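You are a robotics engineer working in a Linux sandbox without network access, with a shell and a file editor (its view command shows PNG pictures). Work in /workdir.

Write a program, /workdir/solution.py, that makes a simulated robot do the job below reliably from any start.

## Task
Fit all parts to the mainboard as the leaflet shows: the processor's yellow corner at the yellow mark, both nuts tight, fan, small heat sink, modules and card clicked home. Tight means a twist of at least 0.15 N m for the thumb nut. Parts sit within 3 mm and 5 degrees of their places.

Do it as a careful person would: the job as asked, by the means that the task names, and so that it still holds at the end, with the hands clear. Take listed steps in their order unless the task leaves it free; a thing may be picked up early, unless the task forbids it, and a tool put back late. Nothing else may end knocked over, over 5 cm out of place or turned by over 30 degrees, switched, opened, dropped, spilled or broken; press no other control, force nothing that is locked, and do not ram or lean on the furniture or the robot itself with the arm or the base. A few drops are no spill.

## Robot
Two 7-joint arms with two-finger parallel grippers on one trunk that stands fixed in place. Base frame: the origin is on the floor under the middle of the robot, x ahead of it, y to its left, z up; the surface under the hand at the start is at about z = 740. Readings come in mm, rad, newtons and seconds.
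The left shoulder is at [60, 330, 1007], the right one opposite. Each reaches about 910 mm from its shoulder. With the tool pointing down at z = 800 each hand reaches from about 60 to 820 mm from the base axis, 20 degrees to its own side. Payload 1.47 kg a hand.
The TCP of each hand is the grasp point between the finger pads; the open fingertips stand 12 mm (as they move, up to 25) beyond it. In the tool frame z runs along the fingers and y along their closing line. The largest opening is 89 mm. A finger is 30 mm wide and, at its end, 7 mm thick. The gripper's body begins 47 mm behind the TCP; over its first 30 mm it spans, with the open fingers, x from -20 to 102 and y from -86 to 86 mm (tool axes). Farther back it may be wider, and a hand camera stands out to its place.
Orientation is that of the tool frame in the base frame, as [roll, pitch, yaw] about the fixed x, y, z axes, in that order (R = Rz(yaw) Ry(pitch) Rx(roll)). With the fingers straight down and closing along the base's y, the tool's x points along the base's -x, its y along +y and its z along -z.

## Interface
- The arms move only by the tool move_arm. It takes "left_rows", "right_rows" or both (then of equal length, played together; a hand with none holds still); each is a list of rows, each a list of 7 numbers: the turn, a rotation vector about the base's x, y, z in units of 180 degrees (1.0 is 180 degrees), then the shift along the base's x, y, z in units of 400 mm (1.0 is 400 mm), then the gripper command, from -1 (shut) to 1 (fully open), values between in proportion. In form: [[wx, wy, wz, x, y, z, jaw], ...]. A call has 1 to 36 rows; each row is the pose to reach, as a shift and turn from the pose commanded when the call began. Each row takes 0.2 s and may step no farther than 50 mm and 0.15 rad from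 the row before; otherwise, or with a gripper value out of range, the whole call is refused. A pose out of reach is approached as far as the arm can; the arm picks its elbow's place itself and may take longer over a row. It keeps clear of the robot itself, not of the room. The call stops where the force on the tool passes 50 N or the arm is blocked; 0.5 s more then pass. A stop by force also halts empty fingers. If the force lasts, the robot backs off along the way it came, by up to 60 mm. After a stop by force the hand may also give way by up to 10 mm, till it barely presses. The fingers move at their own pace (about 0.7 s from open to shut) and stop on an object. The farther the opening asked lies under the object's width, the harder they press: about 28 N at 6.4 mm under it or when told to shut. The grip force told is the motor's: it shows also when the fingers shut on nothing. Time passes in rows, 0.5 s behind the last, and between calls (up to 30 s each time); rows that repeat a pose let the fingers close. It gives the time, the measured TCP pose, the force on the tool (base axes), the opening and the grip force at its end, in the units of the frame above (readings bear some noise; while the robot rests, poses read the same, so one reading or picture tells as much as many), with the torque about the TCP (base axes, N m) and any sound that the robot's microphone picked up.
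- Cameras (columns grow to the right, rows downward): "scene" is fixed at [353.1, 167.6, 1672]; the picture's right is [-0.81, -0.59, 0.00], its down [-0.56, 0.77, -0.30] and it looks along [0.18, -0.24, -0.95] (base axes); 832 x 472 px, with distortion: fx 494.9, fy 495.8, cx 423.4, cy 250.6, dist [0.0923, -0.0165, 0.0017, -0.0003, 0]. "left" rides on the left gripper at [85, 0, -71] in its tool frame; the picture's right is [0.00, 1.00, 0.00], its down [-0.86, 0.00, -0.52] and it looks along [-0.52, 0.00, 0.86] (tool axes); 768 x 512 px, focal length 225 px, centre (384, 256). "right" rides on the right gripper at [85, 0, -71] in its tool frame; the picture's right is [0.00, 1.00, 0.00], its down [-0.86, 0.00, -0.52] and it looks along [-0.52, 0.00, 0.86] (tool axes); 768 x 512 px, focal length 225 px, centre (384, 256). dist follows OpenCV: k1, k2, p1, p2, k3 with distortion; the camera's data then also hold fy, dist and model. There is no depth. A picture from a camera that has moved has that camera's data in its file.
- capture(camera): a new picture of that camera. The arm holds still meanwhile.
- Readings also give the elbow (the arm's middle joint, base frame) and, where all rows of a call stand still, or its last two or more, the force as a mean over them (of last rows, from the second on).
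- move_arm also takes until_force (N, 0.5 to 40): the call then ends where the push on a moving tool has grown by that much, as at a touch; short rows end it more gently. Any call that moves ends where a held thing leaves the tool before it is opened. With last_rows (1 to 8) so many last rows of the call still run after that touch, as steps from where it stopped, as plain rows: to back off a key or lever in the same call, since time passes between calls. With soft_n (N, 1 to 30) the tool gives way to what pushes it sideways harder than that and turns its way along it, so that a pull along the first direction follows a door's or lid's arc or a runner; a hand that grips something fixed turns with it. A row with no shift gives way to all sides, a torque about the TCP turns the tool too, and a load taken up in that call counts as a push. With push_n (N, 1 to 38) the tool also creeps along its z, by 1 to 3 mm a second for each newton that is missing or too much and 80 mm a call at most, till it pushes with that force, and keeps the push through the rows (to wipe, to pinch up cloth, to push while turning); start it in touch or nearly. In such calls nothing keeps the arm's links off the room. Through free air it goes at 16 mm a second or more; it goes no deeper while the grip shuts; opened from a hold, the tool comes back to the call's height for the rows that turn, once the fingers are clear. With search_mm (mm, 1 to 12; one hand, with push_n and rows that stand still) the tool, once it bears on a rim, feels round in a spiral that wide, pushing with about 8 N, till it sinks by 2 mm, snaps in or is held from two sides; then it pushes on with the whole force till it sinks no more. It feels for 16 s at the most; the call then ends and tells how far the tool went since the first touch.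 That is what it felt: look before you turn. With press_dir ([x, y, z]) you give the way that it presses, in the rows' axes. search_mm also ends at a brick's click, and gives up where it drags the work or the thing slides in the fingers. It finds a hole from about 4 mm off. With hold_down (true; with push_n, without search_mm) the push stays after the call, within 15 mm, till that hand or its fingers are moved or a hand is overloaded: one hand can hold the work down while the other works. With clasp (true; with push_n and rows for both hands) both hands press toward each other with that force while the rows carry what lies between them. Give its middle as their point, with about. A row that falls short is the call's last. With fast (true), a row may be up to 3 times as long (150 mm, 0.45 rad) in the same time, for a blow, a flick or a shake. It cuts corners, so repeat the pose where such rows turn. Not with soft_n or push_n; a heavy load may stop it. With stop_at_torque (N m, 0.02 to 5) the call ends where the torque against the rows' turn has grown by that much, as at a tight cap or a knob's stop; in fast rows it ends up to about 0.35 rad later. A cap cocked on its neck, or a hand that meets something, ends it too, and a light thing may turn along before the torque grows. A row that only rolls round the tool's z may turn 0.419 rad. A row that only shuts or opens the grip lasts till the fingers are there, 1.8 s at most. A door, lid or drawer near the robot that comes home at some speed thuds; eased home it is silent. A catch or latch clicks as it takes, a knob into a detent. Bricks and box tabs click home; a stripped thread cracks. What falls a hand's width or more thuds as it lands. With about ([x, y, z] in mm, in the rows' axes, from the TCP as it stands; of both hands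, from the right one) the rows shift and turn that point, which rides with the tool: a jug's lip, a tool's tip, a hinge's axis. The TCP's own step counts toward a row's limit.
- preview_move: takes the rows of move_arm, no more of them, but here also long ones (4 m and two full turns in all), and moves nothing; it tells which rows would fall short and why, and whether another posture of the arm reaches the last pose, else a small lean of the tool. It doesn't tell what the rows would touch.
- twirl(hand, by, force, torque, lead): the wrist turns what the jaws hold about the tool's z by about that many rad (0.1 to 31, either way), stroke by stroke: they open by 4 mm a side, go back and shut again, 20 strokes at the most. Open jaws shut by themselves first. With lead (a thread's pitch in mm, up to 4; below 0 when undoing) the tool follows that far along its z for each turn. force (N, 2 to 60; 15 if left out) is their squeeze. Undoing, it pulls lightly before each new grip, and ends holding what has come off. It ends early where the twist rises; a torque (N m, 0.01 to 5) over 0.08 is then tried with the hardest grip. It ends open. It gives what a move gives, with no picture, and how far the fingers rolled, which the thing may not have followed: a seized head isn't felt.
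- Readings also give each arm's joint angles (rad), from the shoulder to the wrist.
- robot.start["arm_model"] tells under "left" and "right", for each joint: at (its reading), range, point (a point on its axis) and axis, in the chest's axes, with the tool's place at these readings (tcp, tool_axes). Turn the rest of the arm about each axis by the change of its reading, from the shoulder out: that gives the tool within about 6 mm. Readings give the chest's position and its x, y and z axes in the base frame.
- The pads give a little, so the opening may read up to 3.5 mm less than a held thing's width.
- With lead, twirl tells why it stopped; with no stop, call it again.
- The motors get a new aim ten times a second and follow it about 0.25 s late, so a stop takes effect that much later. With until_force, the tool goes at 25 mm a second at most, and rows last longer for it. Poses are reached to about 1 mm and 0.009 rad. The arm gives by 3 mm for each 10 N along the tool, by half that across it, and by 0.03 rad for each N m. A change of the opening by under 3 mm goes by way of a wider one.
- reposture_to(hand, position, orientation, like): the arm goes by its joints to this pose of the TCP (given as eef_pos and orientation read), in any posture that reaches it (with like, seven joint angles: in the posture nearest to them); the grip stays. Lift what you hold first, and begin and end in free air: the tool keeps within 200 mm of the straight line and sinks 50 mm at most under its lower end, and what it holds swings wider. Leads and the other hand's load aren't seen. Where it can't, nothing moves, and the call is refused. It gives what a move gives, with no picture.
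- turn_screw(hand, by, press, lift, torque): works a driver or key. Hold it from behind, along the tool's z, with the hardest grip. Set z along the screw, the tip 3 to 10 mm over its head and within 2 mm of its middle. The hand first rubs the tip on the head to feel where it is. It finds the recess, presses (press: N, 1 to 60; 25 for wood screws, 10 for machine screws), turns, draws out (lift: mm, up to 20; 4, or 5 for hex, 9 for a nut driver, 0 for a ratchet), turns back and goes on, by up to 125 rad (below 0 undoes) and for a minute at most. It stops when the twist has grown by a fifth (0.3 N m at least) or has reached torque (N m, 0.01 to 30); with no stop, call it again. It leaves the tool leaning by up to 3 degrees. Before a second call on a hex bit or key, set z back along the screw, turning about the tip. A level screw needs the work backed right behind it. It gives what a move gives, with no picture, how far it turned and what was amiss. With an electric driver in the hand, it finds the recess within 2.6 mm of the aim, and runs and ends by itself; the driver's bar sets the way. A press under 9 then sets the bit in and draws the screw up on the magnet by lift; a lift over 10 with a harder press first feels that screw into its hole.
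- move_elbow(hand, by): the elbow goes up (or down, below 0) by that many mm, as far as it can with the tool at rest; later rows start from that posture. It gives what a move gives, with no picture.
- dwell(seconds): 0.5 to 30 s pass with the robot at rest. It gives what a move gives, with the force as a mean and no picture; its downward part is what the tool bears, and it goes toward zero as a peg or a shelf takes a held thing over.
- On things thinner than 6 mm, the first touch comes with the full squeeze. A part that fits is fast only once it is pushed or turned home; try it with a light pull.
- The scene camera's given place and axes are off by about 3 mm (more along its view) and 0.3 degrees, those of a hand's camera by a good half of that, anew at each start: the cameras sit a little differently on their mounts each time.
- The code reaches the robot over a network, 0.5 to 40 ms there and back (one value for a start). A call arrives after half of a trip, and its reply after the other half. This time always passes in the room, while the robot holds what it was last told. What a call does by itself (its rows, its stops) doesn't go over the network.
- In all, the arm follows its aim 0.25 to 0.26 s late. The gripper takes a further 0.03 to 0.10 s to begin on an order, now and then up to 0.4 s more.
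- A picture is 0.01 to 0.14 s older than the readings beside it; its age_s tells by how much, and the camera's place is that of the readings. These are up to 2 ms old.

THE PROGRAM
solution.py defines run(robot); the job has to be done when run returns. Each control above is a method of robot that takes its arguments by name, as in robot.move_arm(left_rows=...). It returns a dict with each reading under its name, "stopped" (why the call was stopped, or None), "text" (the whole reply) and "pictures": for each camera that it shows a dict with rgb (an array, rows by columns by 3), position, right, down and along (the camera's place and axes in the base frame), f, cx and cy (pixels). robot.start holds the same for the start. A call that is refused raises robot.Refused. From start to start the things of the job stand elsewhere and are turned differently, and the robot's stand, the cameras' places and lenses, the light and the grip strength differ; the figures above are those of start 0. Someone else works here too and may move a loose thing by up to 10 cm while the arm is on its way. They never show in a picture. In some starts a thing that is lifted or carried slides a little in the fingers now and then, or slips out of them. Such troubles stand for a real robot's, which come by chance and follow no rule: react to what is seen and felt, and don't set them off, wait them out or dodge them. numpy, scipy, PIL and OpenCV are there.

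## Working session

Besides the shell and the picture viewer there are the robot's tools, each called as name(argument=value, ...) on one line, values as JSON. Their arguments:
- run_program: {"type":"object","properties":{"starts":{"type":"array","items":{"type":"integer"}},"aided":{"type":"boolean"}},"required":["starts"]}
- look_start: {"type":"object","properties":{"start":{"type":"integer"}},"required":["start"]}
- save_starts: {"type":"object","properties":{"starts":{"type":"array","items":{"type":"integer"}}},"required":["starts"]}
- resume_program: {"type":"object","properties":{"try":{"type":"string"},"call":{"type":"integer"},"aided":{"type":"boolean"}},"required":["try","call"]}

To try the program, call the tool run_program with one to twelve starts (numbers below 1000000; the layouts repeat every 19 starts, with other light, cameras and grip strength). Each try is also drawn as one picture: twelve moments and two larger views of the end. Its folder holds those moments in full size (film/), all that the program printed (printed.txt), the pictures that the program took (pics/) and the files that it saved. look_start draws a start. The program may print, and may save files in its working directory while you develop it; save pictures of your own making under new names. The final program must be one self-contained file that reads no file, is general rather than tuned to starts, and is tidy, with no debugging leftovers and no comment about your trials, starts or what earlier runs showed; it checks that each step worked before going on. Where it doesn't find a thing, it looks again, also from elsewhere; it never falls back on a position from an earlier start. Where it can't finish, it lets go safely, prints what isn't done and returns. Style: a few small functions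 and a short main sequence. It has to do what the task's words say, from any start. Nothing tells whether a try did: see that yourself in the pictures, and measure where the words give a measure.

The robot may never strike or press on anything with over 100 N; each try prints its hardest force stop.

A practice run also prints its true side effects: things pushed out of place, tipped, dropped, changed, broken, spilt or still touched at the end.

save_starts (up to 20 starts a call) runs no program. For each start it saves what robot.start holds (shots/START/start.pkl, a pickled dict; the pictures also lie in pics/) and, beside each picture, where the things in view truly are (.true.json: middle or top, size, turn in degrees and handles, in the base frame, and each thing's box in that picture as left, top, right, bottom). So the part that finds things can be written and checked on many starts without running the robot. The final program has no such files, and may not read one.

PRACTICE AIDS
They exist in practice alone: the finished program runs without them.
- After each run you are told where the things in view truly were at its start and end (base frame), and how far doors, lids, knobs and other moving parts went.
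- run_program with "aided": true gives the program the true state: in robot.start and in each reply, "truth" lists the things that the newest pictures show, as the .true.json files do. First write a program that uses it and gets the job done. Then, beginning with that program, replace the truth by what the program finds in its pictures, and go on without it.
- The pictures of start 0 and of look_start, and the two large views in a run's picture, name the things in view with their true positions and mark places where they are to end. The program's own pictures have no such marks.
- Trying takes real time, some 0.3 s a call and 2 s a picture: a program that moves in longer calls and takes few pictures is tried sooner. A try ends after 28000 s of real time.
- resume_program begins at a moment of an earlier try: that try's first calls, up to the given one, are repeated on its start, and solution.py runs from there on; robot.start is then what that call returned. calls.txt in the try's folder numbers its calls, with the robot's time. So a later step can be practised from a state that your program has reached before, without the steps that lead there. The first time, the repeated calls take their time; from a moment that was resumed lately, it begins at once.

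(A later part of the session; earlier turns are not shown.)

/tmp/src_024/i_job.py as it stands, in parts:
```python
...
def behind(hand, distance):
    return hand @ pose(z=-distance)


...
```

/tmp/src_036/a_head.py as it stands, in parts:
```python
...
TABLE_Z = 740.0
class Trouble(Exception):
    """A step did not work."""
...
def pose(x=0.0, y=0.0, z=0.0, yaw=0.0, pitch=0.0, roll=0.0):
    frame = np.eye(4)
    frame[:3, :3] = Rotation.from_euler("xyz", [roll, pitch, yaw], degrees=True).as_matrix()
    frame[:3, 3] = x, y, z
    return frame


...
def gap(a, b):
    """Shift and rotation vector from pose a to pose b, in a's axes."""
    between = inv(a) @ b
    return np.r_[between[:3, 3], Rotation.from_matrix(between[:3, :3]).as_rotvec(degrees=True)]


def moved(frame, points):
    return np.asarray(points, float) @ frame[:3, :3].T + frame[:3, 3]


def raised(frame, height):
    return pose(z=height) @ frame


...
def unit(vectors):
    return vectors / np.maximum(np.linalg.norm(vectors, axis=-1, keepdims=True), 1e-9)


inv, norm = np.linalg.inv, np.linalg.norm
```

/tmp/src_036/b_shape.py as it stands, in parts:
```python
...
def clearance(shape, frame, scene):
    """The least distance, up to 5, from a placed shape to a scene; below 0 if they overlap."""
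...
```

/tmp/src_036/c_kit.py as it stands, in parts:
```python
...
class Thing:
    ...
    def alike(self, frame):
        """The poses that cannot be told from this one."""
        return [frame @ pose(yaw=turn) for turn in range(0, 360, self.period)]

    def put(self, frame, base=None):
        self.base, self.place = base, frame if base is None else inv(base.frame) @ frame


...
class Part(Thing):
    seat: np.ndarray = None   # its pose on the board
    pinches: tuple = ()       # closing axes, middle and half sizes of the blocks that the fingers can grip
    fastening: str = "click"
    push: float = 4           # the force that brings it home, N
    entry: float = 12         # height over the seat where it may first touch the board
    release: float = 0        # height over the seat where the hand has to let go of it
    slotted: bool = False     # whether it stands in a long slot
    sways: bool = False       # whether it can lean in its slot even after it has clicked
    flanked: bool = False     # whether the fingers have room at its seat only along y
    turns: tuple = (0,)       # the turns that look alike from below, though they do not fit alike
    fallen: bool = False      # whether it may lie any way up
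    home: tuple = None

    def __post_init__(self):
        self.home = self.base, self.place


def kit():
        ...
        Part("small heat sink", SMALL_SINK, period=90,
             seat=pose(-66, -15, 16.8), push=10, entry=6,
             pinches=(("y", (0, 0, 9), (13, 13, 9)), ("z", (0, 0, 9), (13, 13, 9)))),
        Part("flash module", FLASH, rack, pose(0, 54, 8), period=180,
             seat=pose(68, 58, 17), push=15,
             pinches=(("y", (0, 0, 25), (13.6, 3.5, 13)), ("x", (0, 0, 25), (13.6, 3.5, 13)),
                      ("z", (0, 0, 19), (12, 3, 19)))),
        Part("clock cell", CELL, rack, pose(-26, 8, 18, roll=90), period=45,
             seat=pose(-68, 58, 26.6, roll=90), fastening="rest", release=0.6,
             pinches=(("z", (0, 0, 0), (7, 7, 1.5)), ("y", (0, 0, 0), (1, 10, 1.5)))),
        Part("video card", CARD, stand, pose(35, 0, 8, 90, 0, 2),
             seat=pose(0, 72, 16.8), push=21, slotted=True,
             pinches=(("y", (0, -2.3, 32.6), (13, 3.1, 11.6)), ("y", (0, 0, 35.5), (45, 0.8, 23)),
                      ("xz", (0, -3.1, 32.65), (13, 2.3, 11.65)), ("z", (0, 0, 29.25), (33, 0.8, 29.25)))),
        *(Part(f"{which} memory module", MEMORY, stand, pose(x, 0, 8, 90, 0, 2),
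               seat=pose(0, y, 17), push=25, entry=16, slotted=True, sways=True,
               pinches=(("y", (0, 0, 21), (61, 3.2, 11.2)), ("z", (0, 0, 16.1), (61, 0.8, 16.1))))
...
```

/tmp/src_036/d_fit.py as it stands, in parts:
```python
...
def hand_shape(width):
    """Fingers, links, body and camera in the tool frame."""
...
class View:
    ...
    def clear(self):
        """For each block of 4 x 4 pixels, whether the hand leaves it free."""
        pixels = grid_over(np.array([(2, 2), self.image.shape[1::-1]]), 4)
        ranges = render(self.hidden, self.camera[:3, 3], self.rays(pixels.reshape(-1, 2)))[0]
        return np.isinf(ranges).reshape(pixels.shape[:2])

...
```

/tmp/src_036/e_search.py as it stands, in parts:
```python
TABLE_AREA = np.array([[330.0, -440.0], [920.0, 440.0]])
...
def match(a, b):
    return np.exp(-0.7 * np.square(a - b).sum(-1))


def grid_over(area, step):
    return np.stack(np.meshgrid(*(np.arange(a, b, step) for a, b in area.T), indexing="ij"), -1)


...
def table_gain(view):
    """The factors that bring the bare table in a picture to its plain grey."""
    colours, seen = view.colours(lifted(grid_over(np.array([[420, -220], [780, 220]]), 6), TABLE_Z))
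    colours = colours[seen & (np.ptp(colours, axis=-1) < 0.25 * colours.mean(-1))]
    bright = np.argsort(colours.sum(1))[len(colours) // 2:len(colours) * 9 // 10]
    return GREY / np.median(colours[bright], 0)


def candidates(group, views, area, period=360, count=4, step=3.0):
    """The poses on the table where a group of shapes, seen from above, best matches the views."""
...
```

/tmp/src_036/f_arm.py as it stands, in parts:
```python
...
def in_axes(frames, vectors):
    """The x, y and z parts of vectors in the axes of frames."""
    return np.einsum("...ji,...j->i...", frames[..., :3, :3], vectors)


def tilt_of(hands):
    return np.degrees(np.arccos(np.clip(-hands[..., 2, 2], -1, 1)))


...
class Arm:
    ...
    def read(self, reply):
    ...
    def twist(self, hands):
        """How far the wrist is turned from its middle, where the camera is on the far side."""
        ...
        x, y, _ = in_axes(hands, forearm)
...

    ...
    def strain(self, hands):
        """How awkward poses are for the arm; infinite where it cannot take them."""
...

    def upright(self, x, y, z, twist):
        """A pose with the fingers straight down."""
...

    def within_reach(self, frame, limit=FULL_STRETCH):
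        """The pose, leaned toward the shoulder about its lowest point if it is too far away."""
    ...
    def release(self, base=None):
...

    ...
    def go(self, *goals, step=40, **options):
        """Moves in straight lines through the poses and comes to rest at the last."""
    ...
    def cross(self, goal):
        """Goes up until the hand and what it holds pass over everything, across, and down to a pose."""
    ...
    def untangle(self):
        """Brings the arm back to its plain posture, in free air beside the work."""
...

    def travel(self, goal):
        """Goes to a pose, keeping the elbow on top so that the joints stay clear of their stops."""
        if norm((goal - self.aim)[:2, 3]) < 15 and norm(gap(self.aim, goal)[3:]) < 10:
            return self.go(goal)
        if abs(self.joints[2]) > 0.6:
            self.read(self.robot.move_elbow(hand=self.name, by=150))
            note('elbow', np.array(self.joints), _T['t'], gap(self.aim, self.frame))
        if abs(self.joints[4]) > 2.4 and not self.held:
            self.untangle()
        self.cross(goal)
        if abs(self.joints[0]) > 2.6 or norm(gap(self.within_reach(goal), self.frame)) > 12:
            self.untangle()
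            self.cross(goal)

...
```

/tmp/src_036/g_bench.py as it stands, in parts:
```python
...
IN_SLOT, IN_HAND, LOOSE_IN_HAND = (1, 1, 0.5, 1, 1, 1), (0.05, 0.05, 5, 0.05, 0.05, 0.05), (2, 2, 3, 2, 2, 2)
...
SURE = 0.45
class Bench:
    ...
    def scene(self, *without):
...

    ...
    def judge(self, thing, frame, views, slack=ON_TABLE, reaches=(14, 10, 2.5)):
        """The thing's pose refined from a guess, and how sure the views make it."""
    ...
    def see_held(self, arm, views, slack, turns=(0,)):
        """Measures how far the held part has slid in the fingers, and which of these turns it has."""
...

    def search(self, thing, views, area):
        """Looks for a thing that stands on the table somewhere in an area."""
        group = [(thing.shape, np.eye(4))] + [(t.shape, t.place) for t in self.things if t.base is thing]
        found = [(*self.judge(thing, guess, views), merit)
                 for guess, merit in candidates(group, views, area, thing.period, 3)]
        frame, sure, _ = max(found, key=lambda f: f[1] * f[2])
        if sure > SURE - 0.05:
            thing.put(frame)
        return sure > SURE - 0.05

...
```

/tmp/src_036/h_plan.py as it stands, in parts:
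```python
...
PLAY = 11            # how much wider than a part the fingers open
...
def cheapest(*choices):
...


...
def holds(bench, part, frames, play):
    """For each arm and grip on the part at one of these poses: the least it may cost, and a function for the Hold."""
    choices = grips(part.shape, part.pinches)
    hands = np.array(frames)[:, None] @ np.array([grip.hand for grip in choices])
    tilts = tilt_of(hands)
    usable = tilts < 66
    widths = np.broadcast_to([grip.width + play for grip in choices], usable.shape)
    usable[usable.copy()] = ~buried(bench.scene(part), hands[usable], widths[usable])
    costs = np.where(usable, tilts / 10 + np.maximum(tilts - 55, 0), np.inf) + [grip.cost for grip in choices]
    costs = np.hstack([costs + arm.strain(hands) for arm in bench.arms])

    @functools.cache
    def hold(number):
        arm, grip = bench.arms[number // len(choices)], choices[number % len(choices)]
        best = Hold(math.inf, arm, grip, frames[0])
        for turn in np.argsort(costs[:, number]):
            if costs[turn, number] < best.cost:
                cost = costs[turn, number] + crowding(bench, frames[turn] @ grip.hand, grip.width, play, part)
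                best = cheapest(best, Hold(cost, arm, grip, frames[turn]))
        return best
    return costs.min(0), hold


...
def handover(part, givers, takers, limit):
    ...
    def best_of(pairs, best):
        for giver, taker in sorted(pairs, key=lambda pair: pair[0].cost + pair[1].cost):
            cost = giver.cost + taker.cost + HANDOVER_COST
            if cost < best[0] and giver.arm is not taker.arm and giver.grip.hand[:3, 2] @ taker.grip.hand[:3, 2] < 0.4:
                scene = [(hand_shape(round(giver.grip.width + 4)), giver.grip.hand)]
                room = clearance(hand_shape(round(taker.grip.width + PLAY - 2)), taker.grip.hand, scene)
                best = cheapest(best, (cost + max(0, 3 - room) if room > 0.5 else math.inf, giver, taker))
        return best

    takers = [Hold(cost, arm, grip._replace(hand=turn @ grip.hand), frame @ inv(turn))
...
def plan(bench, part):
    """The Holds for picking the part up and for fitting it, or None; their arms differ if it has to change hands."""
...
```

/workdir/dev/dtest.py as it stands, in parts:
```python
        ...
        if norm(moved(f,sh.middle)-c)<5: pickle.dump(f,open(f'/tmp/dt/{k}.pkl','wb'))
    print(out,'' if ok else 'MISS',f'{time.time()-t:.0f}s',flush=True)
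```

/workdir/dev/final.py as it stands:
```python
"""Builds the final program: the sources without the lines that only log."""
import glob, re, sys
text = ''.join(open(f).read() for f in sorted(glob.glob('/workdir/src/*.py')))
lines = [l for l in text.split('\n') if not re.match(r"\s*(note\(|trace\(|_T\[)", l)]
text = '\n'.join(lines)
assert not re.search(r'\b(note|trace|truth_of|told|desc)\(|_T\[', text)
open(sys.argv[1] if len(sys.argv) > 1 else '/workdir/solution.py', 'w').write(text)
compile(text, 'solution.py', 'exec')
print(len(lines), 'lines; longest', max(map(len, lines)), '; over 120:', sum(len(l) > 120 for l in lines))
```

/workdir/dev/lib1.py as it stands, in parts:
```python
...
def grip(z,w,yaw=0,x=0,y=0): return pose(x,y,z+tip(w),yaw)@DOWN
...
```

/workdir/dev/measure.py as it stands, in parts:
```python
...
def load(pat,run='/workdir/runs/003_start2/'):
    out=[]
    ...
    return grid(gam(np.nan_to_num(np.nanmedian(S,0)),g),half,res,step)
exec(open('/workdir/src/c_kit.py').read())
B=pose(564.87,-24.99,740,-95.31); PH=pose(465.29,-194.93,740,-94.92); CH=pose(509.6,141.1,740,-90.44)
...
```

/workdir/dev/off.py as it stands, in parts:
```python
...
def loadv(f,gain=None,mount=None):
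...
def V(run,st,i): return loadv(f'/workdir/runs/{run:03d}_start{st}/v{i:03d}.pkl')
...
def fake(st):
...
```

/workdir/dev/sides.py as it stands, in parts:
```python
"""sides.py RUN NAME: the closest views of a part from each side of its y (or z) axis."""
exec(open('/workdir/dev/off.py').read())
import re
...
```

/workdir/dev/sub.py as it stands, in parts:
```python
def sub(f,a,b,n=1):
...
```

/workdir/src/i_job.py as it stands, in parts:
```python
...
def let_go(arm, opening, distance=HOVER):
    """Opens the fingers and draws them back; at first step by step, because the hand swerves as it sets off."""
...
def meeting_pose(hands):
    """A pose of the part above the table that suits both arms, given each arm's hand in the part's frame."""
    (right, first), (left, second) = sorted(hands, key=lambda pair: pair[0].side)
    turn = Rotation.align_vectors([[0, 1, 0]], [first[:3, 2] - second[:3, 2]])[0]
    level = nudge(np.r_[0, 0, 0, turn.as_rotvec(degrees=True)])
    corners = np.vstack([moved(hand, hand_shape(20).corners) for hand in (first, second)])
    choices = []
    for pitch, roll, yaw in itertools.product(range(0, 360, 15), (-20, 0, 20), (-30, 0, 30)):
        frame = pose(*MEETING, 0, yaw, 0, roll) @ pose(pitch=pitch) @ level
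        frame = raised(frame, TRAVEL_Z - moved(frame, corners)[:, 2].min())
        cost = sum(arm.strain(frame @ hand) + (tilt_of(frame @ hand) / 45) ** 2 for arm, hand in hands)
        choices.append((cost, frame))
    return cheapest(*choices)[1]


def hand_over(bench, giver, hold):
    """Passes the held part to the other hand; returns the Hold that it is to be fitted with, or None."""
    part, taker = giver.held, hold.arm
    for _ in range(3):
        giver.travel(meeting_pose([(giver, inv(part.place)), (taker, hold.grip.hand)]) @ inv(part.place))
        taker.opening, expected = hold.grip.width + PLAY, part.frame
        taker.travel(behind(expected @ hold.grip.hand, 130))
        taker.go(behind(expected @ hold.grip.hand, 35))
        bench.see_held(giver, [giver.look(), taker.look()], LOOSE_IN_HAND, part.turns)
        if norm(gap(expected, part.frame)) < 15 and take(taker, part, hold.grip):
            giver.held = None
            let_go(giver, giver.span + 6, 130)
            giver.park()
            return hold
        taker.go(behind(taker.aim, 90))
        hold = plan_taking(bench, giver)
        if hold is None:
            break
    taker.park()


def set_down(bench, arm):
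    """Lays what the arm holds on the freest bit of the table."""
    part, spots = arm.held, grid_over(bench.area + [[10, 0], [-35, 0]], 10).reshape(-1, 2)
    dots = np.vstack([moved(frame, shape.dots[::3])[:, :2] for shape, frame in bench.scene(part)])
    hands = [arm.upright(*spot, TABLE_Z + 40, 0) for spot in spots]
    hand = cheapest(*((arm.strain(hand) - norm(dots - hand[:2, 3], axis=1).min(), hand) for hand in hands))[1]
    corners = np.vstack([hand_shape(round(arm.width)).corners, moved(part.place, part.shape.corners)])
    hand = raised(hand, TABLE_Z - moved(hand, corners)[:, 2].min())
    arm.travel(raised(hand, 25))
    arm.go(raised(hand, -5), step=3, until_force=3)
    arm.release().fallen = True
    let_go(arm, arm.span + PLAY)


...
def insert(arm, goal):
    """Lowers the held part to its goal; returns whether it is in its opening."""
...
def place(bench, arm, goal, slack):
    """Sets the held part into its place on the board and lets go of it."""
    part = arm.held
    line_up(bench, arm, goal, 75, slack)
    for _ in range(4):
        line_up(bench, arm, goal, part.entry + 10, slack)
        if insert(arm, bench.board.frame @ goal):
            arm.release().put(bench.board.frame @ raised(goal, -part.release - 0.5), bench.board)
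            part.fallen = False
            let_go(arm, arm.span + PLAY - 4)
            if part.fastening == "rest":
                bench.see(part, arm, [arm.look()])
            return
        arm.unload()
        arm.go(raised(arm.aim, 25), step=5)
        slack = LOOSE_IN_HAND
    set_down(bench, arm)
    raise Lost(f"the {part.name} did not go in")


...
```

```bash
cd /workdir; export OMP_NUM_THREADS=1; cat > /tmp/tw.py <<'E'
exec(open('/workdir/dev/off.py').read())
import re,os
D=[]
for f in sorted(glob.glob('runs/0[23]*_start*/log.txt')):
    last={}
    for l in open(f):
        m=re.match(r'  #\d+ \d+s ([lr]) (\w+) .* q7 (\S+) tw (\S+) st (\d+)',l)
        if m: last[m[1]]=(m[2],float(m[3]),float(m[4]),int(m[5]))
        m=re.search(r'look (v\d+)',l)
        if m and any(v[0]=='hand_over' or abs(np.degrees(v[1])-v[2])>28 for v in last.values()):
            p=f.replace('log.txt',m[1]+'.pkl')
            if not os.path.exists(p): continue
            d=pickle.load(open(p,'rb')); k=d['name'][0]
            if k in last and tilt_of(d['frame'])>15: D.append((k,d['frame'],last[k][1],any(v[0]=='hand_over' for v in last.values()),f))
pickle.dump(D,open('/tmp/tw.pkl','wb')); print(len(D),sum(d[3] for d in D))
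E
python3 /tmp/tw.py; cat > /tmp/tw2.py <<'E'
exec(open('/workdir/dev/off.py').read())
D=pickle.load(open('/tmp/tw.pkl','rb')); b=fake(0); A={a.name[0]:a for a in b.arms}
def new(a,h,k):
    w=h[:3,3]-247*h[:3,2]-a.shoulder
    f=unit(unit(w*(1,1,0))-(0,0,k)); x,y,z=in_axes(h,f); return a.side*np.degrees(np.arctan2(y,x)),z
for ho in (True,False):
  S=[d for d in D if d[3]==ho]
  wrap=lambda e:(np.array(e)+180)%360-180
  e=wrap([np.degrees(q)-A[k].twist(h) for k,h,q,_,f in S]); print(ho,len(S),'old',np.percentile(e,[0,5,25,50,75,95,100]).round())
  for kk in (0.6,1,1.5,2):
    e=wrap([np.degrees(q)-new(A[k],h,kk)[0] for k,h,q,_,f in S]); print('  new',kk,np.percentile(e,[0,5,25,50,75,95,100]).round())
S=[d for d in D if d[3]]
for k,h,q,_,f in sorted(S,key=lambda d:d[1][0,2])[::max(1,len(S)//24)]: print(k,(h[:3,2]*(1,A[k].side,1)).round(2),round(np.degrees(q)),round(A[k].twist(h)),np.round(new(A[k],h,1.5),2))
E
python3 /tmp/tw2.py
```

```text
146 102
True 102 old [-108.  -39.  -28.  -24.  -16.   42.  147.]
  new 0.6 [-94. -35. -29. -24. -13.  46. 137.]
  new 1 [-161.  -78.  -15.   -7.   -0.   17.  155.]
  new 1.5 [-179. -109.   -3.    2.   12.   24.   47.]
  new 2 [-177. -113.    4.    9.   22.   37.   55.]
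False 44 old [-83. -56. -31.  30.  55.  93. 161.]
  new 0.6 [-75. -59. -19.  22.  44.  77. 164.]
  new 1 [-155.  -93.  -14.    5.   19.   35.   54.]
  new 1.5 [-149. -115.  -22.  -10.    3.   39.   51.]
  new 2 [-149. -128.  -48.  -29.    5.   48.   61.]
l [-0.5  -0.87  0.  ] -92 -76 [-102.87   -0.19]
l [-0.2  -0.71 -0.68] -50 -33 [-68.94   0.57]
l [-0.05 -0.79 -0.61] 104 129 [92.52  0.55]
l [-0.04 -0.78 -0.62] 103 130 [92.61  0.57]
r [-0.01 -1.   -0.09] -142 -118 [-141.41    0.07]
r [-0.   -0.81 -0.58] -5 25 [-12.55   0.6 ]
r [ 0.   -0.97 -0.26] -150 -118 [-145.06    0.33]
l [ 0.   -0.97 -0.25] -148 -118 [-144.6    0.3]
l [ 0.02 -0.49 -0.87] -68 -43 [-82.64   0.86]
l [ 0.03 -0.99 -0.17] -64 -41 [-65.83   0.19]
r [ 0.06 -0.56 -0.83] -53 -38 [-80.3    0.83]
r [ 0.08 -0.57 -0.82] -60 -39 [-82.78   0.83]
r [ 0.1  -0.98 -0.15] 0 20 [-1.92  0.27]
l [ 0.12 -0.99 -0.12] -14 11 [-11.38   0.21]
l [ 0.13 -0.98 -0.12] 74 100 [78.13  0.21]
l [ 0.18 -0.97 -0.18] 76 101 [78.25  0.3 ]
l [ 0.19 -0.96 -0.19] 74 102 [78.21  0.31]
l [ 0.2  -0.64 -0.74] 47 86 [33.04  0.86]
l [ 0.27 -0.71 -0.65] -58 -23 [-75.27   0.82]
r [ 0.45 -0.68 -0.57] -147 -89 [-150.65    0.86]
r [ 0.52 -0.53 -0.68] -160 -54 [-172.63    0.96]
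r [ 0.66 -0.43 -0.62] -28 -10 [127.92   0.95]
l [ 0.66 -0.43 -0.61] 34 -95 [37.28  0.94]
l [ 0.7  -0.41 -0.58] -80 -74 [23.37  0.92]
l [ 0.74 -0.58 -0.33] 64 81 [68.49  0.79]
l [ 0.75 -0.38 -0.54] -72 -55 [12.05  0.88]
```

```bash
cd /workdir; diff -r src /tmp/src_036; ls /tmp/dt 2>/dev/null | wc -l
```

```text
diff -r src/i_job.py /tmp/src_036/i_job.py
323c323
<     for _ in range(28):
---
>     for _ in range(16):
160
```

```bash
cd /workdir; export OMP_NUM_THREADS=1; python3 - <<'E'
import sys; sys.path.insert(0,'dev')
from sub import sub
# arrival
sub('f_arm.py','''        if abs(self.joints[0]) > 2.6 or norm(gap(self.within_reach(goal), self.frame)) > 12:
''','''        if abs(self.joints[0]) > 2.6 or not self.at(goal):
''')
sub('f_arm.py','''    def travel(self, goal):''','''    def at(self, goal):
        return norm(gap(self.within_reach(goal), self.frame)) < 12

    def travel(self, goal):''')
sub('f_arm.py','''        """Goes to a pose, keeping the elbow on top so that the joints stay clear of their stops."""
        if norm((goal - self.aim)[:2, 3]) < 15 and norm(gap(self.aim, goal)[3:]) < 10:
            return self.go(goal)
''','''        """Goes to a pose with the elbow on top, clear of the joints' stops; returns whether it got there."""
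        if norm((goal - self.aim)[:2, 3]) < 15 and norm(gap(self.aim, goal)[3:]) < 10:
            return self.go(goal) and self.at(goal)
''')
sub('f_arm.py','''            self.untangle()
            self.cross(goal)

''','''            self.untangle()
            self.cross(goal)
        return self.at(goal)

''')
# meeting
sub('i_job.py','''        cost = sum(arm.strain(frame @ hand) + (tilt_of(frame @ hand) / 45) ** 2 for arm, hand in hands)
        choices.append((cost, frame))
''','''        cost = sum(arm.strain(frame @ hand) + (tilt_of(frame @ hand) / 45) ** 2 for arm, hand in hands)
        straight_wrists = sum(max(0, (frame @ hand)[0, 2] - 0.25) for _, hand in hands)
        choices.append((cost + 20 * straight_wrists, frame))
''')
sub('i_job.py','''        giver.travel(meeting_pose([(giver, inv(part.place)), (taker, hold.grip.hand)]) @ inv(part.place))
        taker.opening, expected = hold.grip.width + PLAY, part.frame
        taker.travel(behind(expected @ hold.grip.hand, 130))
        taker.go(behind(expected @ hold.grip.hand, 35))
''','''        expected = meeting_pose([(giver, inv(part.place)), (taker, hold.grip.hand)])
        taker.opening = hold.grip.width + PLAY
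        if not (giver.travel(expected @ inv(part.place)) and taker.travel(behind(part.frame @ hold.grip.hand, 130))):
            break
        taker.go(behind(part.frame @ hold.grip.hand, 35))
''')
sub('i_job.py','''    """Lays what the arm holds on the freest bit of the table."""
    part, spots = arm.held, grid_over(bench.area + [[10, 0], [-35, 0]], 10).reshape(-1, 2)
    dots = np.vstack([moved(frame, shape.dots[::3])[:, :2] for shape, frame in bench.scene(part)])
    hands = [arm.upright(*spot, TABLE_Z + 40, 0) for spot in spots]
    hand = cheapest(*((arm.strain(hand) - norm(dots - hand[:2, 3], axis=1).min(), hand) for hand in hands))[1]
    corners = np.vstack([hand_shape(round(arm.width)).corners, moved(part.place, part.shape.corners)])
    hand = raised(hand, TABLE_Z - moved(hand, corners)[:, 2].min())
    arm.travel(raised(hand, 25))
    arm.go(raised(hand, -5), step=3, until_force=3)
    arm.release().fallen = True
    let_go(arm, arm.span + PLAY)
''','''    """Lays what the arm holds on the freest bit of the table that it can get to."""
    part, spots = arm.held, grid_over(bench.area + [[10, 0], [-35, 0]], 10).reshape(-1, 2)
    dots = np.vstack([moved(frame, shape.dots[::3])[:, :2] for shape, frame in bench.scene(part)])
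    corners = np.vstack([hand_shape(round(arm.width)).corners, moved(part.place, part.shape.corners)])
    room = np.array([norm(dots - spot, axis=1).min() for spot in spots])
    for twist, weight in ((0, 1), (-100, 80), (100, 80)):
        hands = np.array([arm.upright(*spot, TABLE_Z + 40, twist) for spot in spots])
        hand = hands[np.argmin(weight * arm.strain(hands) - room)]
        hand = raised(hand, TABLE_Z - moved(hand, corners)[:, 2].min())
        if arm.travel(raised(hand, 25)):
            arm.go(raised(hand, -5), step=3, until_force=3)
            arm.release().fallen = True
            return let_go(arm, arm.span + PLAY)
    raise Trouble(f"the {part.name} cannot be laid down")
''')
# hand-over clearance, open and shut
sub('h_plan.py','''                room = clearance(hand_shape(round(taker.grip.width + PLAY - 2)), taker.grip.hand, scene)
''','''                room = clearance(hand_shape(round(taker.grip.width + PLAY - 2)), taker.grip.hand, scene)
                if room > 0.5:
                    room = min(room, clearance(hand_shape(round(taker.grip.width)), taker.grip.hand, scene))
''')
# cell
sub('h_plan.py','''    costs = np.hstack([costs + arm.strain(hands) for arm in bench.arms])
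''','''    costs[1:] += 5 * (part.rolls and not part.fallen)
    costs = np.hstack([costs + arm.strain(hands) for arm in bench.arms])
''')
sub('c_kit.py','''    flanked: bool = False ''','''    rolls: bool = False       # whether it stands on its rim, so that it had best keep its turn
    flanked: bool = False ''')
sub('c_kit.py','''fastening="rest", release=0.6,''','''fastening="rest", release=0.6, rolls=True,''')
# slides
sub('g_bench.py','''        part = arm.held
        found = [self.judge(part, raised(part.frame @ pose(yaw=turn), -slide), views, slack, (6, 2.5)) + (slide,)
                 for turn in turns for slide in (0, 4)]
        frame, sure, _ = max(found, key=lambda f: f[1] - f[2] / 80)
        if sure > SURE:
            part.put(frame, arm)
''','''        part, found = arm.held, []
        for slides in ((0, 4), (8, 12, 16)):
            found += [self.judge(part, raised(part.frame @ pose(yaw=turn), -slide), views, slack, (6, 2.5)) + (slide,)
                      for turn in turns for slide in slides]
            frame, sure, _ = max(found, key=lambda f: f[1] - f[2] / 80)
            if sure > SURE:
                part.put(frame, arm)
                break
''')
# search
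sub('g_bench.py','''        """Looks for a thing that stands on the table somewhere in an area."""
        group = [(thing.shape, np.eye(4))] + [(t.shape, t.place) for t in self.things if t.base is thing]
        found = [(*self.judge(thing, guess, views), merit)
                 for guess, merit in candidates(group, views, area, thing.period, 3)]
        frame, sure, _ = max(found, key=lambda f: f[1] * f[2])
''','''        """Looks for a thing that stands on the bare table somewhere in an area."""
        group = [(thing.shape, np.eye(4))] + [(t.shape, t.place) for t in self.things if t.base is thing]
        taken = [(base.shape, base.frame) for base in self.bases if base.known and thing in self.parts]
        turns = (0, 22, 45, 68) if thing.period == 90 else (0,)    # the top view tells little of a square's turn
        found = [(*self.judge(thing, guess @ pose(yaw=turn), views), merit)
                 for guess, merit in candidates(group, views, area, thing.period, 3) for turn in turns
                 if clearance(thing.shape, guess, taken) > -3]
        frame, sure, _ = max(found, key=lambda f: f[1] * f[2], default=(None, 0, 0))
''')
E
grep -n "def distance" -A16 src/b_shape.py | cut -c1-130
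cat > /tmp/s1.py <<'E'
exec(open('/workdir/dev/off.py').read())
out=[]
def note(*a):
    if a[0]=='judge': out.append(float(a[-1].split()[1])*min(1,float(a[-1].split()[3])/.4))
for rs in sys.argv[1:]:
    run,st=map(int,rs.split(':')); b=fake(st%19)
    vs=[V(run,st,i) for i in range(1,5)]
    for pair in (vs[:2],vs[2:]):
        g=np.mean([table_gain(v) for v in pair],0).astype(np.float32)
        for v in pair: v.image*=g
    line=rs
    for t in b.parts:
        if t.base is None and t.period==90:
            true=t.frame; t.place=None; out.clear(); t0=time.time()
            ok=b.search(t,vs,TABLE_AREA)
            e=min((gap(f,t.frame) for f in t.alike(true)),key=norm)[[0,1,5]].round(1) if ok else None
            line+=f' | {t.name[:5]} {e} n{len(out)} {np.reshape(out,(-1,4)).max(1).round(2)} {time.time()-t0:.0f}s'
            if not ok: t.put(true)
    print(line,flush=True)
E
(python3 /tmp/s1.py 36:248 21:136 23:159 26:190 22:153 36:243 36:245 > /tmp/o1 2>&1 &  python3 /tmp/s1.py 23:156 22:149 28:211 23:160 32:233 36:252 36:250 > /tmp/o2 2>&1; wait); cat /tmp/o1 /tmp/o2
```

```text
60:    def distance(self, points, enough):
61-        """How far the nearest of the points is from the solids, up to `enough`; below 0 if inside."""
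62-        points = points[((points > self.low - enough) & (points < self.high + enough)).all(1)]
63-        if not len(points):
64-            return enough
65-        return min(enough, np.maximum.reduceat(points @ self.normals.T - self.offsets, self.first_face, 1).min())
66-
67-    def cast(self, frame, origin, rays):
68-        """Range and number of the face that each ray meets first."""
69-        origin, rays = moved(inv(frame), origin), rays @ frame[:3, :3]
70-        ranges, faces = np.full(len(rays), np.inf), np.zeros(len(rays), int)
71-        walls = (np.array([self.low, self.high])[:, None] - origin) / (rays + 1e-12)
72-        near = np.flatnonzero(walls.min(0).max(1) <= walls.max(0).min(1))
73-        for some in np.array_split(near, len(near) // 2000 + 1):
74-            slope = (rays[some] @ self.normals.T + 1e-9).astype(np.float32)
75-            reach = (self.offsets - self.normals @ origin).astype(np.float32) / slope
76-            enter = np.where(slope < 0, reach, -np.inf)
36:248 | fan [ 2.3  1.3 -0.5] n4 [0.58] 1s | small [ 0.4  0.9 -4.7] n12 [0.46 0.28 0.09] 2s
21:136 | fan [ 3.6 -1.6 -0.3] n4 [0.49] 1s | small [ -4.6 460.3 -13.6] n12 [0.61 0.7  0.34] 2s
23:159 | fan [2.9 0.8 0.5] n4 [0.45] 1s | small [-1.1 -2.1 -1. ] n12 [0.57 0.13 0.35] 2s
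26:190 | fan [-1.3 -1.1 -0.7] n4 [0.49] 1s | small [-2.2 -0.1  0.9] n12 [0.57 0.32 0.1 ] 2s
22:153 | fan [0.7 2.2 0.2] n4 [0.61] 1s | small [-0.4  0.5 -0.3] n12 [0.54 0.13 0.3 ] 2s
36:243 | fan [-0.8  1.8 -1.6] n4 [0.89] 1s | small [ 0.8  0.9 -0.6] n12 [0.77 0.32 0.06] 2s
36:245 | fan [0.6 0.2 1. ] n4 [0.87] 1s | small [ 1.  -0.8 -2.9] n12 [0.63 0.18 0.35] 2s
23:156 | fan [-0.4  0.3 -0.1] n4 [0.98] 1s | small [ 0.1 -0.2  1.4] n12 [0.87 0.17 0.19] 2s
22:149 | fan [ 0.4 -0.6  0.3] n4 [0.76] 1s | small [-1.1  1.8 -0.1] n12 [0.66 0.2  0.35] 2s
28:211 | fan [-0.2 -2.7 -1.7] n4 [0.63] 1s | small [2.6 0.3 0.2] n12 [0.75 0.1  0.28] 2s
23:160 | fan [ 1.  -3.1 -0.9] n4 [0.67] 1s | small [-5.1 -2.1  0.3] n12 [0.43 0.39 0.17] 2s
32:233 | fan [-1.1 -1.1  0.9] n4 [0.6] 1s | small [-0.3  1.2  3.4] n12 [0.53 0.09 0.23] 2s
36:252 | fan [-0.7 -0.1  0.4] n4 [1.] 1s | small [-0.3 -0.   1.2] n12 [0.87 0.35 0.1 ] 2s
36:250 | fan [1.9 1.  0.2] n4 [0.72] 1s | small [ 2.6  1.3 -1.7] n12 [0.67 0.68 0.33] 2s
```

```bash
cd /workdir; export OMP_NUM_THREADS=1; cat > /tmp/s2.py <<'E'
exec(open('/workdir/dev/off.py').read())
out=[]
def note(*a):
    if a[0]=='judge': out.append(a[-1].replace('edges ','').replace(' like ','/'))
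for rs in sys.argv[1:]:
    run,st=map(int,rs.split(':')); b=fake(st%19)
    vs=[V(run,st,i) for i in range(1,5)]
    for pair in (vs[:2],vs[2:]):
        g=np.mean([table_gain(v) for v in pair],0).astype(np.float32)
        for v in pair: v.image*=g
    t=b.parts[5]; true=t.frame; t.place=None
    for guess,merit in candidates([(t.shape,np.eye(4))],vs,TABLE_AREA,90,2):
        out.clear(); [b.judge(t,guess@pose(yaw=a),vs) for a in (0,22,45,68)]
        print(rs,guess[:2,3],'TRUE ' if norm((guess-true)[:2,3])<20 else 'false',round(merit,3),*out,flush=True)
E
A=$(ls -d runs/0[23]*_start* | while read d; do s=${d##*start}; r=${d#runs/}; r=${r%%_*}; [ $((s%19)) = 3 ] && [ -f $d/v004.pkl ] && grep -q calibrate $d/log.txt && echo $((10#$r)):$s; done); echo $A
(python3 /tmp/s2.py $A > /tmp/o1 2>&1 & python3 /tmp/s2.py 23:160 36:248 36:252 22:153 32:233 28:206 23:157 > /tmp/o2 2>&1; wait); cat /tmp/o1 /tmp/o2; python3 - <<'E'
import pickle,numpy as np
L=pickle.load(open('/workdir/dev/layouts.pkl','rb'))
for n in ('small heat sink','processor fan','large heat sink'):
    print(n,max(np.hypot(*(np.array(L[s][n][0][0][:2])-L[s]['mainboard'][0][0][:2])) for s in range(19)).round())
E
```

```text
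21:136 22:155 26:193 28:212 32:231 36:250
21:136 [765.  16.] TRUE  0.177 0.44/0.55 0.53/0.57 0.61/0.53 0.31/0.49
21:136 [555. 421.] false 0.165 0.68/0.76 0.70/0.73 0.49/0.67 0.50/0.69
22:155 [765.  16.] TRUE  0.241 0.35/0.51 0.54/0.58 0.55/0.58 0.28/0.53
22:155 [555. 418.] false 0.171 0.67/0.69 0.72/0.69 0.46/0.62 0.53/0.64
26:193 [768.  13.] TRUE  0.219 0.61/0.58 0.57/0.55 0.28/0.48 0.59/0.58
26:193 [561. 424.] false 0.14 0.61/0.76 0.70/0.74 0.53/0.71 0.47/0.69
28:212 [762.  13.] TRUE  0.244 0.34/0.53 0.60/0.58 0.53/0.57 0.30/0.50
28:212 [558. 424.] false 0.118 0.65/0.77 0.72/0.77 0.47/0.71 0.49/0.70
32:231 [765.  16.] TRUE  0.263 0.60/0.54 0.59/0.55 0.24/0.51 0.56/0.55
32:231 [561. 424.] false 0.164 0.63/0.70 0.74/0.69 0.50/0.62 0.47/0.62
36:250 [765.  16.] TRUE  0.264 0.67/0.59 0.45/0.52 0.32/0.49 0.66/0.59
36:250 [558. 421.] false 0.192 0.68/0.73 0.57/0.69 0.37/0.64 0.52/0.67
23:160 [720. 208.] TRUE  0.19 0.43/0.47 0.43/0.46 0.38/0.52 0.42/0.54
23:160 [ 678. -305.] false 0.139 0.23/0.33 0.26/0.35 0.33/0.41 0.39/0.44
36:248 [741.   4.] TRUE  0.232 0.46/0.58 0.46/0.57 0.31/0.49 0.30/0.51
36:248 [ 585. -395.] false 0.107 0.35/0.24 0.48/0.23 0.28/0.24 0.15/0.24
36:252 [732.  61.] TRUE  0.236 0.87/0.63 0.87/0.63 0.34/0.55 0.38/0.53
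36:252 [ 585. -395.] false 0.107 0.51/0.21 0.50/0.28 0.40/0.26 0.30/0.26
22:153 [744.   7.] TRUE  0.265 0.54/0.55 0.50/0.55 0.24/0.49 0.47/0.57
22:153 [ 582. -329.] false 0.117 0.17/0.13 0.13/0.14 0.26/0.20 0.25/0.17
32:233 [732.  61.] TRUE  0.261 0.48/0.54 0.53/0.56 0.29/0.51 0.34/0.52
32:233 [ 582. -326.] false 0.103 0.14/0.11 0.15/0.11 0.22/0.14 0.26/0.14
28:206 [615. 184.] TRUE  0.367 0.59/0.58 0.73/0.59 0.39/0.55 0.46/0.62
28:206 [ 585. -350.] false 0.12 0.28/0.22 0.48/0.28 0.27/0.28 0.24/0.24
23:157 [732.  61.] TRUE  0.284 0.40/0.54 0.45/0.54 0.29/0.51 0.28/0.52
23:157 [ 582. -329.] false 0.116 0.13/0.12 0.15/0.14 0.16/0.20 0.30/0.16
small heat sink 219.0
processor fan 295.0
large heat sink 252.0
```

```bash
cd /workdir; export OMP_NUM_THREADS=1; python3 - <<'E'
import sys; sys.path.insert(0,'dev')
from sub import sub
sub('g_bench.py','''    def search(self, thing, views, area):
        """Looks for a thing that stands on the bare table somewhere in an area."""
''','''    def may_lie(self, part, frame):
        """Whether a loose part can be at a pose: with the rest of the kit, and clear of board and holders."""
        taken = [(base.shape, base.frame) for base in self.bases if base.known]
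        near = self.board.known and norm((frame - self.board.frame)[:2, 3]) < 400
        return near and clearance(part.shape, frame, taken) > -3

    def search(self, thing, views, area):
        """Looks for a thing that stands on the table somewhere in an area."""
''')
sub('g_bench.py','''        taken = [(base.shape, base.frame) for base in self.bases if base.known and thing in self.parts]
''','')
sub('g_bench.py','''                 if clearance(thing.shape, guess, taken) > -3]''','''                 if thing in self.bases or self.may_lie(thing, guess)]''')
E
cat > /tmp/h1.py <<'E'
exec(open('/workdir/dev/off.py').read())
import re
def note(*a): pass
def truth_of(*a): return ''
n=0
for f in sorted(glob.glob('runs/03[36]_start*/log.txt')+glob.glob('runs/02[1-9]_start*/log.txt')):
    L=open(f).read().split('\n'); v=None; sc=[]; k=0
    for l in L:
        m=re.search(r'look (v\d+)',l)
        if m: v=m[1]; sc=[]
        m=re.match(r'  judge (.*?) \[.*edges ([\d.]+) like ([\d.]+)',l)
        if m: sc.append(float(m[2])*min(1,float(m[3])/.4)); name=m[1]
        if 'held truth-est' in l and sc and max(sc)<=0.45 and k<2:
            view=loadv(f.replace('log.txt',v+'.pkl')); st=int(f.split('start')[1].split('/')[0]); b=fake(st%19); T={t.name:t for t in b.things+b.arms}
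            arm=T[view.d['name']]; arm.frame=view.d['frame']
            for nm,fr,base in view.d['things']: T[nm].put(fr,T.get(base))
            p=T[name]
            if p.base is not arm: continue
            k+=1; arm.held=p; z0=p.frame[2,3]; b.see_held(arm,[view],IN_HAND)
            print(f.split('/')[1],v,name[-9:],f'{max(sc):.2f} slide {z0-p.frame[2,3]:.1f}',l.split('est')[1].split('yaw')[0],flush=True)
E
(python3 /tmp/s1.py 21:136 36:250 36:248 > /tmp/o1 2>&1 & timeout 100 python3 /tmp/h1.py > /tmp/o2 2>&1; wait); cat /tmp/o1; head -50 /tmp/o2
```

```text
21:136 | fan [ 3.6 -1.6 -0.3] n4 [0.49] 1s | small [0.2 3.7 1.8] n8 [0.61 0.34] 1s
36:250 | fan [1.9 1.  0.2] n4 [0.72] 1s | small [ 2.6  1.3 -1.7] n8 [0.67 0.33] 1s
36:248 | fan [ 2.3  1.3 -0.5] n4 [0.58] 1s | small [ 0.4  0.9 -4.7] n12 [0.46 0.28 0.09] 1s
021_start134 v012 processor 0.41 slide 0.0  [-0.3  0.1  0.5] 
021_start134 v019 thumb nut 0.45 slide 0.0  [-0.4 -0.5  0.6] 
021_start135 v029 thumb nut 0.44 slide 0.0  [ 0.1 -0.2  0.4] 
021_start135 v030 thumb nut 0.44 slide 0.0  [ 0.  -0.3  0.7] 
021_start136 v012 processor 0.42 slide 0.0  [1.  0.  0.1] 
021_start136 v023 thumb nut 0.45 slide -0.5  [-0.4 -0.4 -0.1] 
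021_start137 v012 processor 0.36 slide 0.0  [ 0.3 -0.4 -0.3] 
021_start137 v023 thumb nut 0.36 slide 0.0  [ 0.6 -0.5 -0.2] 
021_start138 v012 processor 0.43 slide 0.0  [-1.1 -0.2  0.3] 
021_start138 v013 processor 0.45 slide 0.0  [-1.   0.4  0.2] 
021_start140 v033 heat sink 0.34 slide 0.0  [ 0.4 -0.3  0.6] 
021_start140 v038 lock cell 0.41 slide 0.0  [ 0.   0.5 -0.5] 
021_start141 v019 thumb nut 0.44 slide 0.0  [-0.2  0.7  0.3] 
021_start141 v033 heat sink 0.39 slide 0.0  [0.6 0.4 0.2] 
021_start142 v012 processor 0.34 slide 0.0  [-0.2 -0.1  0.3] 
021_start142 v013 processor 0.43 slide 0.0  [-0.2  0.1 -0.3] 
021_start143 v049 lock cell 0.28 slide 0.0  [ 0.5 -0.9 -0.3] 
021_start144 v038 lock cell 0.19 slide 0.0  [0.2 0.8 0.8] 
021_start144 v039 lock cell 0.26 slide 0.0  [0.  0.4 0.2] 
021_start145 v012 processor 0.42 slide 0.0  [2.1 0.5 0.6] 
021_start145 v016 heat sink 0.45 slide 0.0  [ 0.2 -0.1  2.7] 
022_start153 v012 processor 0.32 slide 0.0  [ 0.6  0.3 -0.5] 
023_start157 v016 processor 0.37 slide 0.0  [ 1.5 -0.1 -0.5] 
023_start157 v020 heat sink 0.43 slide 0.0  [ 0.5 -0.   2.7] 
023_start158 v012 processor 0.45 slide 0.0  [ 0.  -0.  -0.2] 
023_start158 v048 heat sink 0.43 slide 0.0  [1.2 0.2 1.3] 
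023_start159 v012 processor 0.45 slide 0.3  [-0.6  0.5 -0.7] 
023_start159 v056 heat sink 0.37 slide 0.0  [ 1.8 -0.2  0. ] 
023_start160 v057 heat sink 0.42 slide 0.0  [1.2 0.5 0.8] 
025_start176 v036 heat sink 0.34 slide 0.0  [ 0.9 -0.5 -0.4] 
025_start176 v045 sh module 0.39 slide 0.0  [-0.5 -0.4  0.1] 
025_start178 v023 heat sink 0.45 slide 0.0  [ 2.4 -0.   0.9] 
025_start178 v049 lock cell 0.27 slide 0.0  [ 0.4  0.8 -1.1] 
025_start179 v023 heat sink 0.43 slide 0.0  [0.7 0.3 0.2] 
025_start179 v064 lock cell 0.33 slide 0.0  [0.6 0.9 5.1] 
025_start181 v012 processor 0.44 slide 0.0  [ 0.4  0.1 -0.8] 
025_start181 v023 heat sink 0.45 slide 0.6  [-0.6  0.1 -1.5] 
025_start182 v047 sh module 0.00 slide 0.0  [ 0.6 -0.2 11. ] 
025_start182 v048 sh module 0.00 slide 0.0  [ 0.9  0.2 11.1] 
025_start183 v012 processor 0.44 slide 0.0  [ 0.  -0.  -0.6] 
025_start183 v030 heat sink 0.41 slide 0.0  [ 1.5 -0.2  0.3] 
026_start184 v030 heat sink 0.36 slide 0.0  [ 1.1  0.4 -0.5] 
026_start185 v012 processor 0.34 slide 0.0  [ 0.1  0.5 -0.1] 
026_start185 v013 processor 0.43 slide 0.0  [ 0.4  0.1 -0.3] 
026_start186 v023 heat sink 0.28 slide 0.0  [ 0.7  0.  -0.1] 
026_start186 v035 lock cell 0.32 slide 0.0  [-0.3  0.4 -0.5] 
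026_start188 v043 lock cell 0.33 slide 0.0  [ 0.1 -0.2  1. ] 
026_start189 v030 heat sink 0.40 slide 0.0  [ 0.5  0.1 -0.5] 
026_start190 v038 heat sink 0.39 slide 0.0  [ 0.4 -1.3 -0.4] 
026_start190 v041 sh module 0.43 slide 0.0  [ 0.2 -0.1  0.6] 
```

```bash
cd /workdir; export OMP_NUM_THREADS=1; wc -l < /tmp/o2; awk '{for(i=1;i<=NF;i++) if($i=="slide") s=$(i+1); z=$NF; gsub(/\]/,"",z); if (z=="") z=$(NF-1); if (s>2||s<-2||z+0<-3) print}' /tmp/o2; sed -i "s#sorted(glob.glob('runs/03\[36\]_start\*/log.txt')+glob.glob('runs/02\[1-9\]_start\*/log.txt'))#['runs/036_start245/log.txt']#" /tmp/h1.py; timeout 30 python3 /tmp/h1.py
cat > /tmp/p1.py <<'E'
exec(open('/workdir/dev/off.py').read())
def lying(b,p,rot,xy):
    f=pose(*xy,0)@rot; p.put(raised(f,740-moved(f,p.shape.corners)[:,2].min())); p.fallen=True
cases={'a':[(5,pose(yaw=20,roll=90)),(5,pose(yaw=20,roll=180)),(0,pose(yaw=30,roll=180)),(4,pose(yaw=10,roll=180)),(2,pose(yaw=40,roll=80))],
 'b':[(6,pose(yaw=60,roll=90)),(7,pose(yaw=0)),(9,pose(yaw=70,roll=90)),(2,pose(roll=180)),(1,pose(yaw=20,roll=180))]}[sys.argv[1]]
for k,rot in cases:
    b=fake(0); p=b.parts[k]
    for q in b.parts[:max(k,2)]: q.put(b.board.frame@q.seat,b.board)
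    lying(b,p,rot,(660,-190)); t=time.time(); first,last=plan(b,p)
    if first and last and first.arm is not last.arm:
        m=meeting_pose([(first.arm,first.grip.hand),(last.arm,last.grip.hand)])
        print('      meet',*[((m@h.grip.hand)[:3,2].round(2),round(h.arm.twist(m@h.grip.hand))) for h in (first,last)],f'{time.time()-t:.0f}s',flush=True)
if sys.argv[1]=='b':
  for st in (17,3,0):
    b=fake(st)
    for q in b.parts[:7]: q.put(b.board.frame@q.seat,b.board)
    plan(b,b.parts[7])
E
(timeout 150 python3 /tmp/p1.py a > /tmp/o1 2>&1 & timeout 150 python3 /tmp/p1.py b > /tmp/o3 2>&1; wait); cat /tmp/o1 /tmp/o3
```

```text
99
026_start191 v023 heat sink 0.44 slide 0.0  [-0.5  0.4 -3.7] 
036_start253 v043 heat sink 0.36 slide 3.1  [ 0.3  0.2 -2.4] 
036_start245 v012 processor 0.45 slide 0.1  [ 0.   0.1 -0.1] 
036_start245 v013 processor 0.40 slide 0.0  [ 0.3  0.3 -0.3] 
  plan small heat sink 21.6 [r 11.8 w26 tip [ 5.   0.  14.9] tilt 50 st 611 tw -120] [r 9.8 w26 tip [ 5.   0.  14.9] tilt 40 st 334 tw 86]
  plan small heat sink 24.2 [r 5.2 w26 tip [0.  0.  7.5] tilt 0 st 541 tw -7] [l 5.0 w26 tip [-0.  -0.  10.5] tilt 0 st 458 tw -35]
      meet (array([-0.,  1., -0.]), 38) (array([ 0., -1.,  0.]), -51) 9s
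  plan processor 80.0 [r 6.8 w40 tip [0. 0. 7.] tilt 0 st 540 tw -17]
  plan fan 21.9 [r 3.8 w50 tip [ 0.  0. 13.] tilt 0 st 540 tw 3] [l 4.0 w50 tip [0. 0. 2.] tilt 0 st 476 tw 48]
      meet (array([-0.,  1., -0.]), 38) (array([ 0., -1.,  0.]), -51) 10s
  plan first thumb nut 18.4 [r 9.4 w22 tip [-2.7  0.  25.3] tilt 30 st 632 tw -130] [r 9.0 w22 tip [-2.7  0.  25.3] tilt 50 st 349 tw -105]
  plan flash module 29.3 [r 12.0 w27 tip [0.  1.5 1. ] tilt 0 st 541 tw 43] [l 3.3 w7 tip [ 0.  0. 20.] tilt 0 st 496 tw 40]
      meet (array([ 0.18,  0.71, -0.68]), -102) (array([ 0.18, -0.71, -0.68]), -13) 11s
  plan clock cell 34.1 [r 12.7 w20 tip [-12.   0.  -1.] tilt 0 st 529 tw 13] [l 7.4 w3 tip [11.   8.1 -0. ] tilt 0 st 391 tw 52]
      meet (array([ 0.  ,  0.71, -0.71]), -136) (array([ 0.  , -0.71, -0.71]), 0) 8s
  plan first memory module 32.3 [r 12.7 w32 tip [18.  -1.7 16.1] tilt 0 st 564 tw -56] [l 5.6 w6 tip [-18.    0.   14.2] tilt 0 st 509 tw 53]
      meet (array([-0.45,  0.78, -0.42]), 153) (array([ 0.21, -0.37, -0.91]), -127) 6s
  plan first thumb nut 26.1 [r 8.6 w12 tip [ 0.  0. 13.] tilt 0 st 541 tw 13] [l 3.5 w22 tip [ 0.   0.  19.5] tilt 0 st 511 tw 14]
      meet (array([-0.,  1., -0.]), -7) (array([ 0., -1.,  0.]), 24) 15s
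  plan large heat sink 22.6 [r 4.6 w52 tip [ 0.   0.  10.4] tilt 0 st 541 tw -7] [l 3.9 w52 tip [-0.   0.  12.6] tilt 0 st 474 tw 48]
      meet (array([0., 1., 0.]), 8) (array([-0., -1., -0.]), 9) 8s
  plan clock cell 24.8 [l 11.1 w3 tip [ 6.6  9.1 -0. ] tilt 30 st 570 tw -64] [l 13.8 w3 tip [ 6.6  9.1 -0. ] tilt 30 st 636 tw -89]
  plan clock cell 12.2 [r 5.6 w3 tip [ 0.  2. -0.] tilt 0 st 402 tw -58] [r 6.7 w3 tip [ 0.  2. -0.] tilt 0 st 627 tw -57]
  plan clock cell 11.2 [r 5.6 w3 tip [ 0.  2. -0.] tilt 0 st 365 tw 88] [r 5.5 w3 tip [ 0.  2. -0.] tilt 0 st 421 tw 35]
```

```bash
cd /workdir; export OMP_NUM_THREADS=1; grep -h "plan processor" runs/036_start253/log.txt; sed -i "s/and k<2:/and k<4 and 'nut' in name:/" /tmp/h1.py; cat > /tmp/p2.py <<'E'
exec(open('/workdir/dev/off.py').read())
if sys.argv[1]=='old': exec(open('/tmp/src_036/h_plan.py').read())
for xy,yaw in (((660,-190),30),((640,-160),5)):
    b=fake(0); p=b.parts[0]; b.parts[1].put(pose(700,-320,740))
    f=pose(*xy,0,yaw,0,180); p.put(raised(f,740-moved(f,p.shape.corners)[:,2].min())); p.fallen=True; plan(b,p)
E
(timeout 60 python3 /tmp/p2.py old > /tmp/o1 2>&1 & (timeout 60 python3 /tmp/p2.py new; timeout 20 python3 /tmp/h1.py) > /tmp/o3 2>&1; wait); cat /tmp/o1 /tmp/o3
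```

```text
  plan processor 10.5 [r 4.0 w40 tip [ 0.  0. -1.] tilt 0 st 303 tw 8] [r 6.6 w40 tip [ 0.  0. -1.] tilt 0 st 559 tw 25]
  plan processor 25.7 [r 4.9 w40 tip [-0.  -2.3  9.2] tilt 3 st 431 tw 2] [l 6.8 w40 tip [ 0.  0. -1.] tilt 0 st 587 tw -53]
  plan processor 27.0 [r 6.8 w40 tip [0. 0. 7.] tilt 0 st 540 tw -17] [l 6.2 w40 tip [ 0.  0. -1.] tilt 0 st 473 tw -42]
  plan processor 26.9 [r 6.7 w40 tip [0. 0. 7.] tilt 0 st 529 tw 11] [l 6.2 w40 tip [ 0.  0. -1.] tilt 0 st 473 tw -42]
  plan processor 27.0 [r 6.8 w40 tip [0. 0. 7.] tilt 0 st 540 tw -17] [l 6.2 w40 tip [ 0.  0. -1.] tilt 0 st 473 tw -42]
  plan processor 26.9 [r 6.7 w40 tip [0. 0. 7.] tilt 0 st 529 tw 11] [l 6.2 w40 tip [ 0.  0. -1.] tilt 0 st 473 tw -42]
036_start245 v033 thumb nut 0.09 slide 14.6  [  0.3  -0.3 -13.8] 
036_start245 v034 thumb nut 0.12 slide 13.9  [ -0.   -0.8 -13.6] 
036_start245 v035 thumb nut 0.13 slide 12.4  [  0.1   0.2 -12.9] 
036_start245 v036 thumb nut 0.12 slide 12.8  [  0.4   0.5 -13.3] 
```

```bash
cd /workdir; python3 dev/final.py; cp solution.py /tmp/final_038.py; cp -r src /tmp/src_038; python3 -m pyflakes solution.py 2>&1 | head
```

```text
1750 lines; longest 120 ; over 120: 0
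python3.13: No module named pyflakes
```

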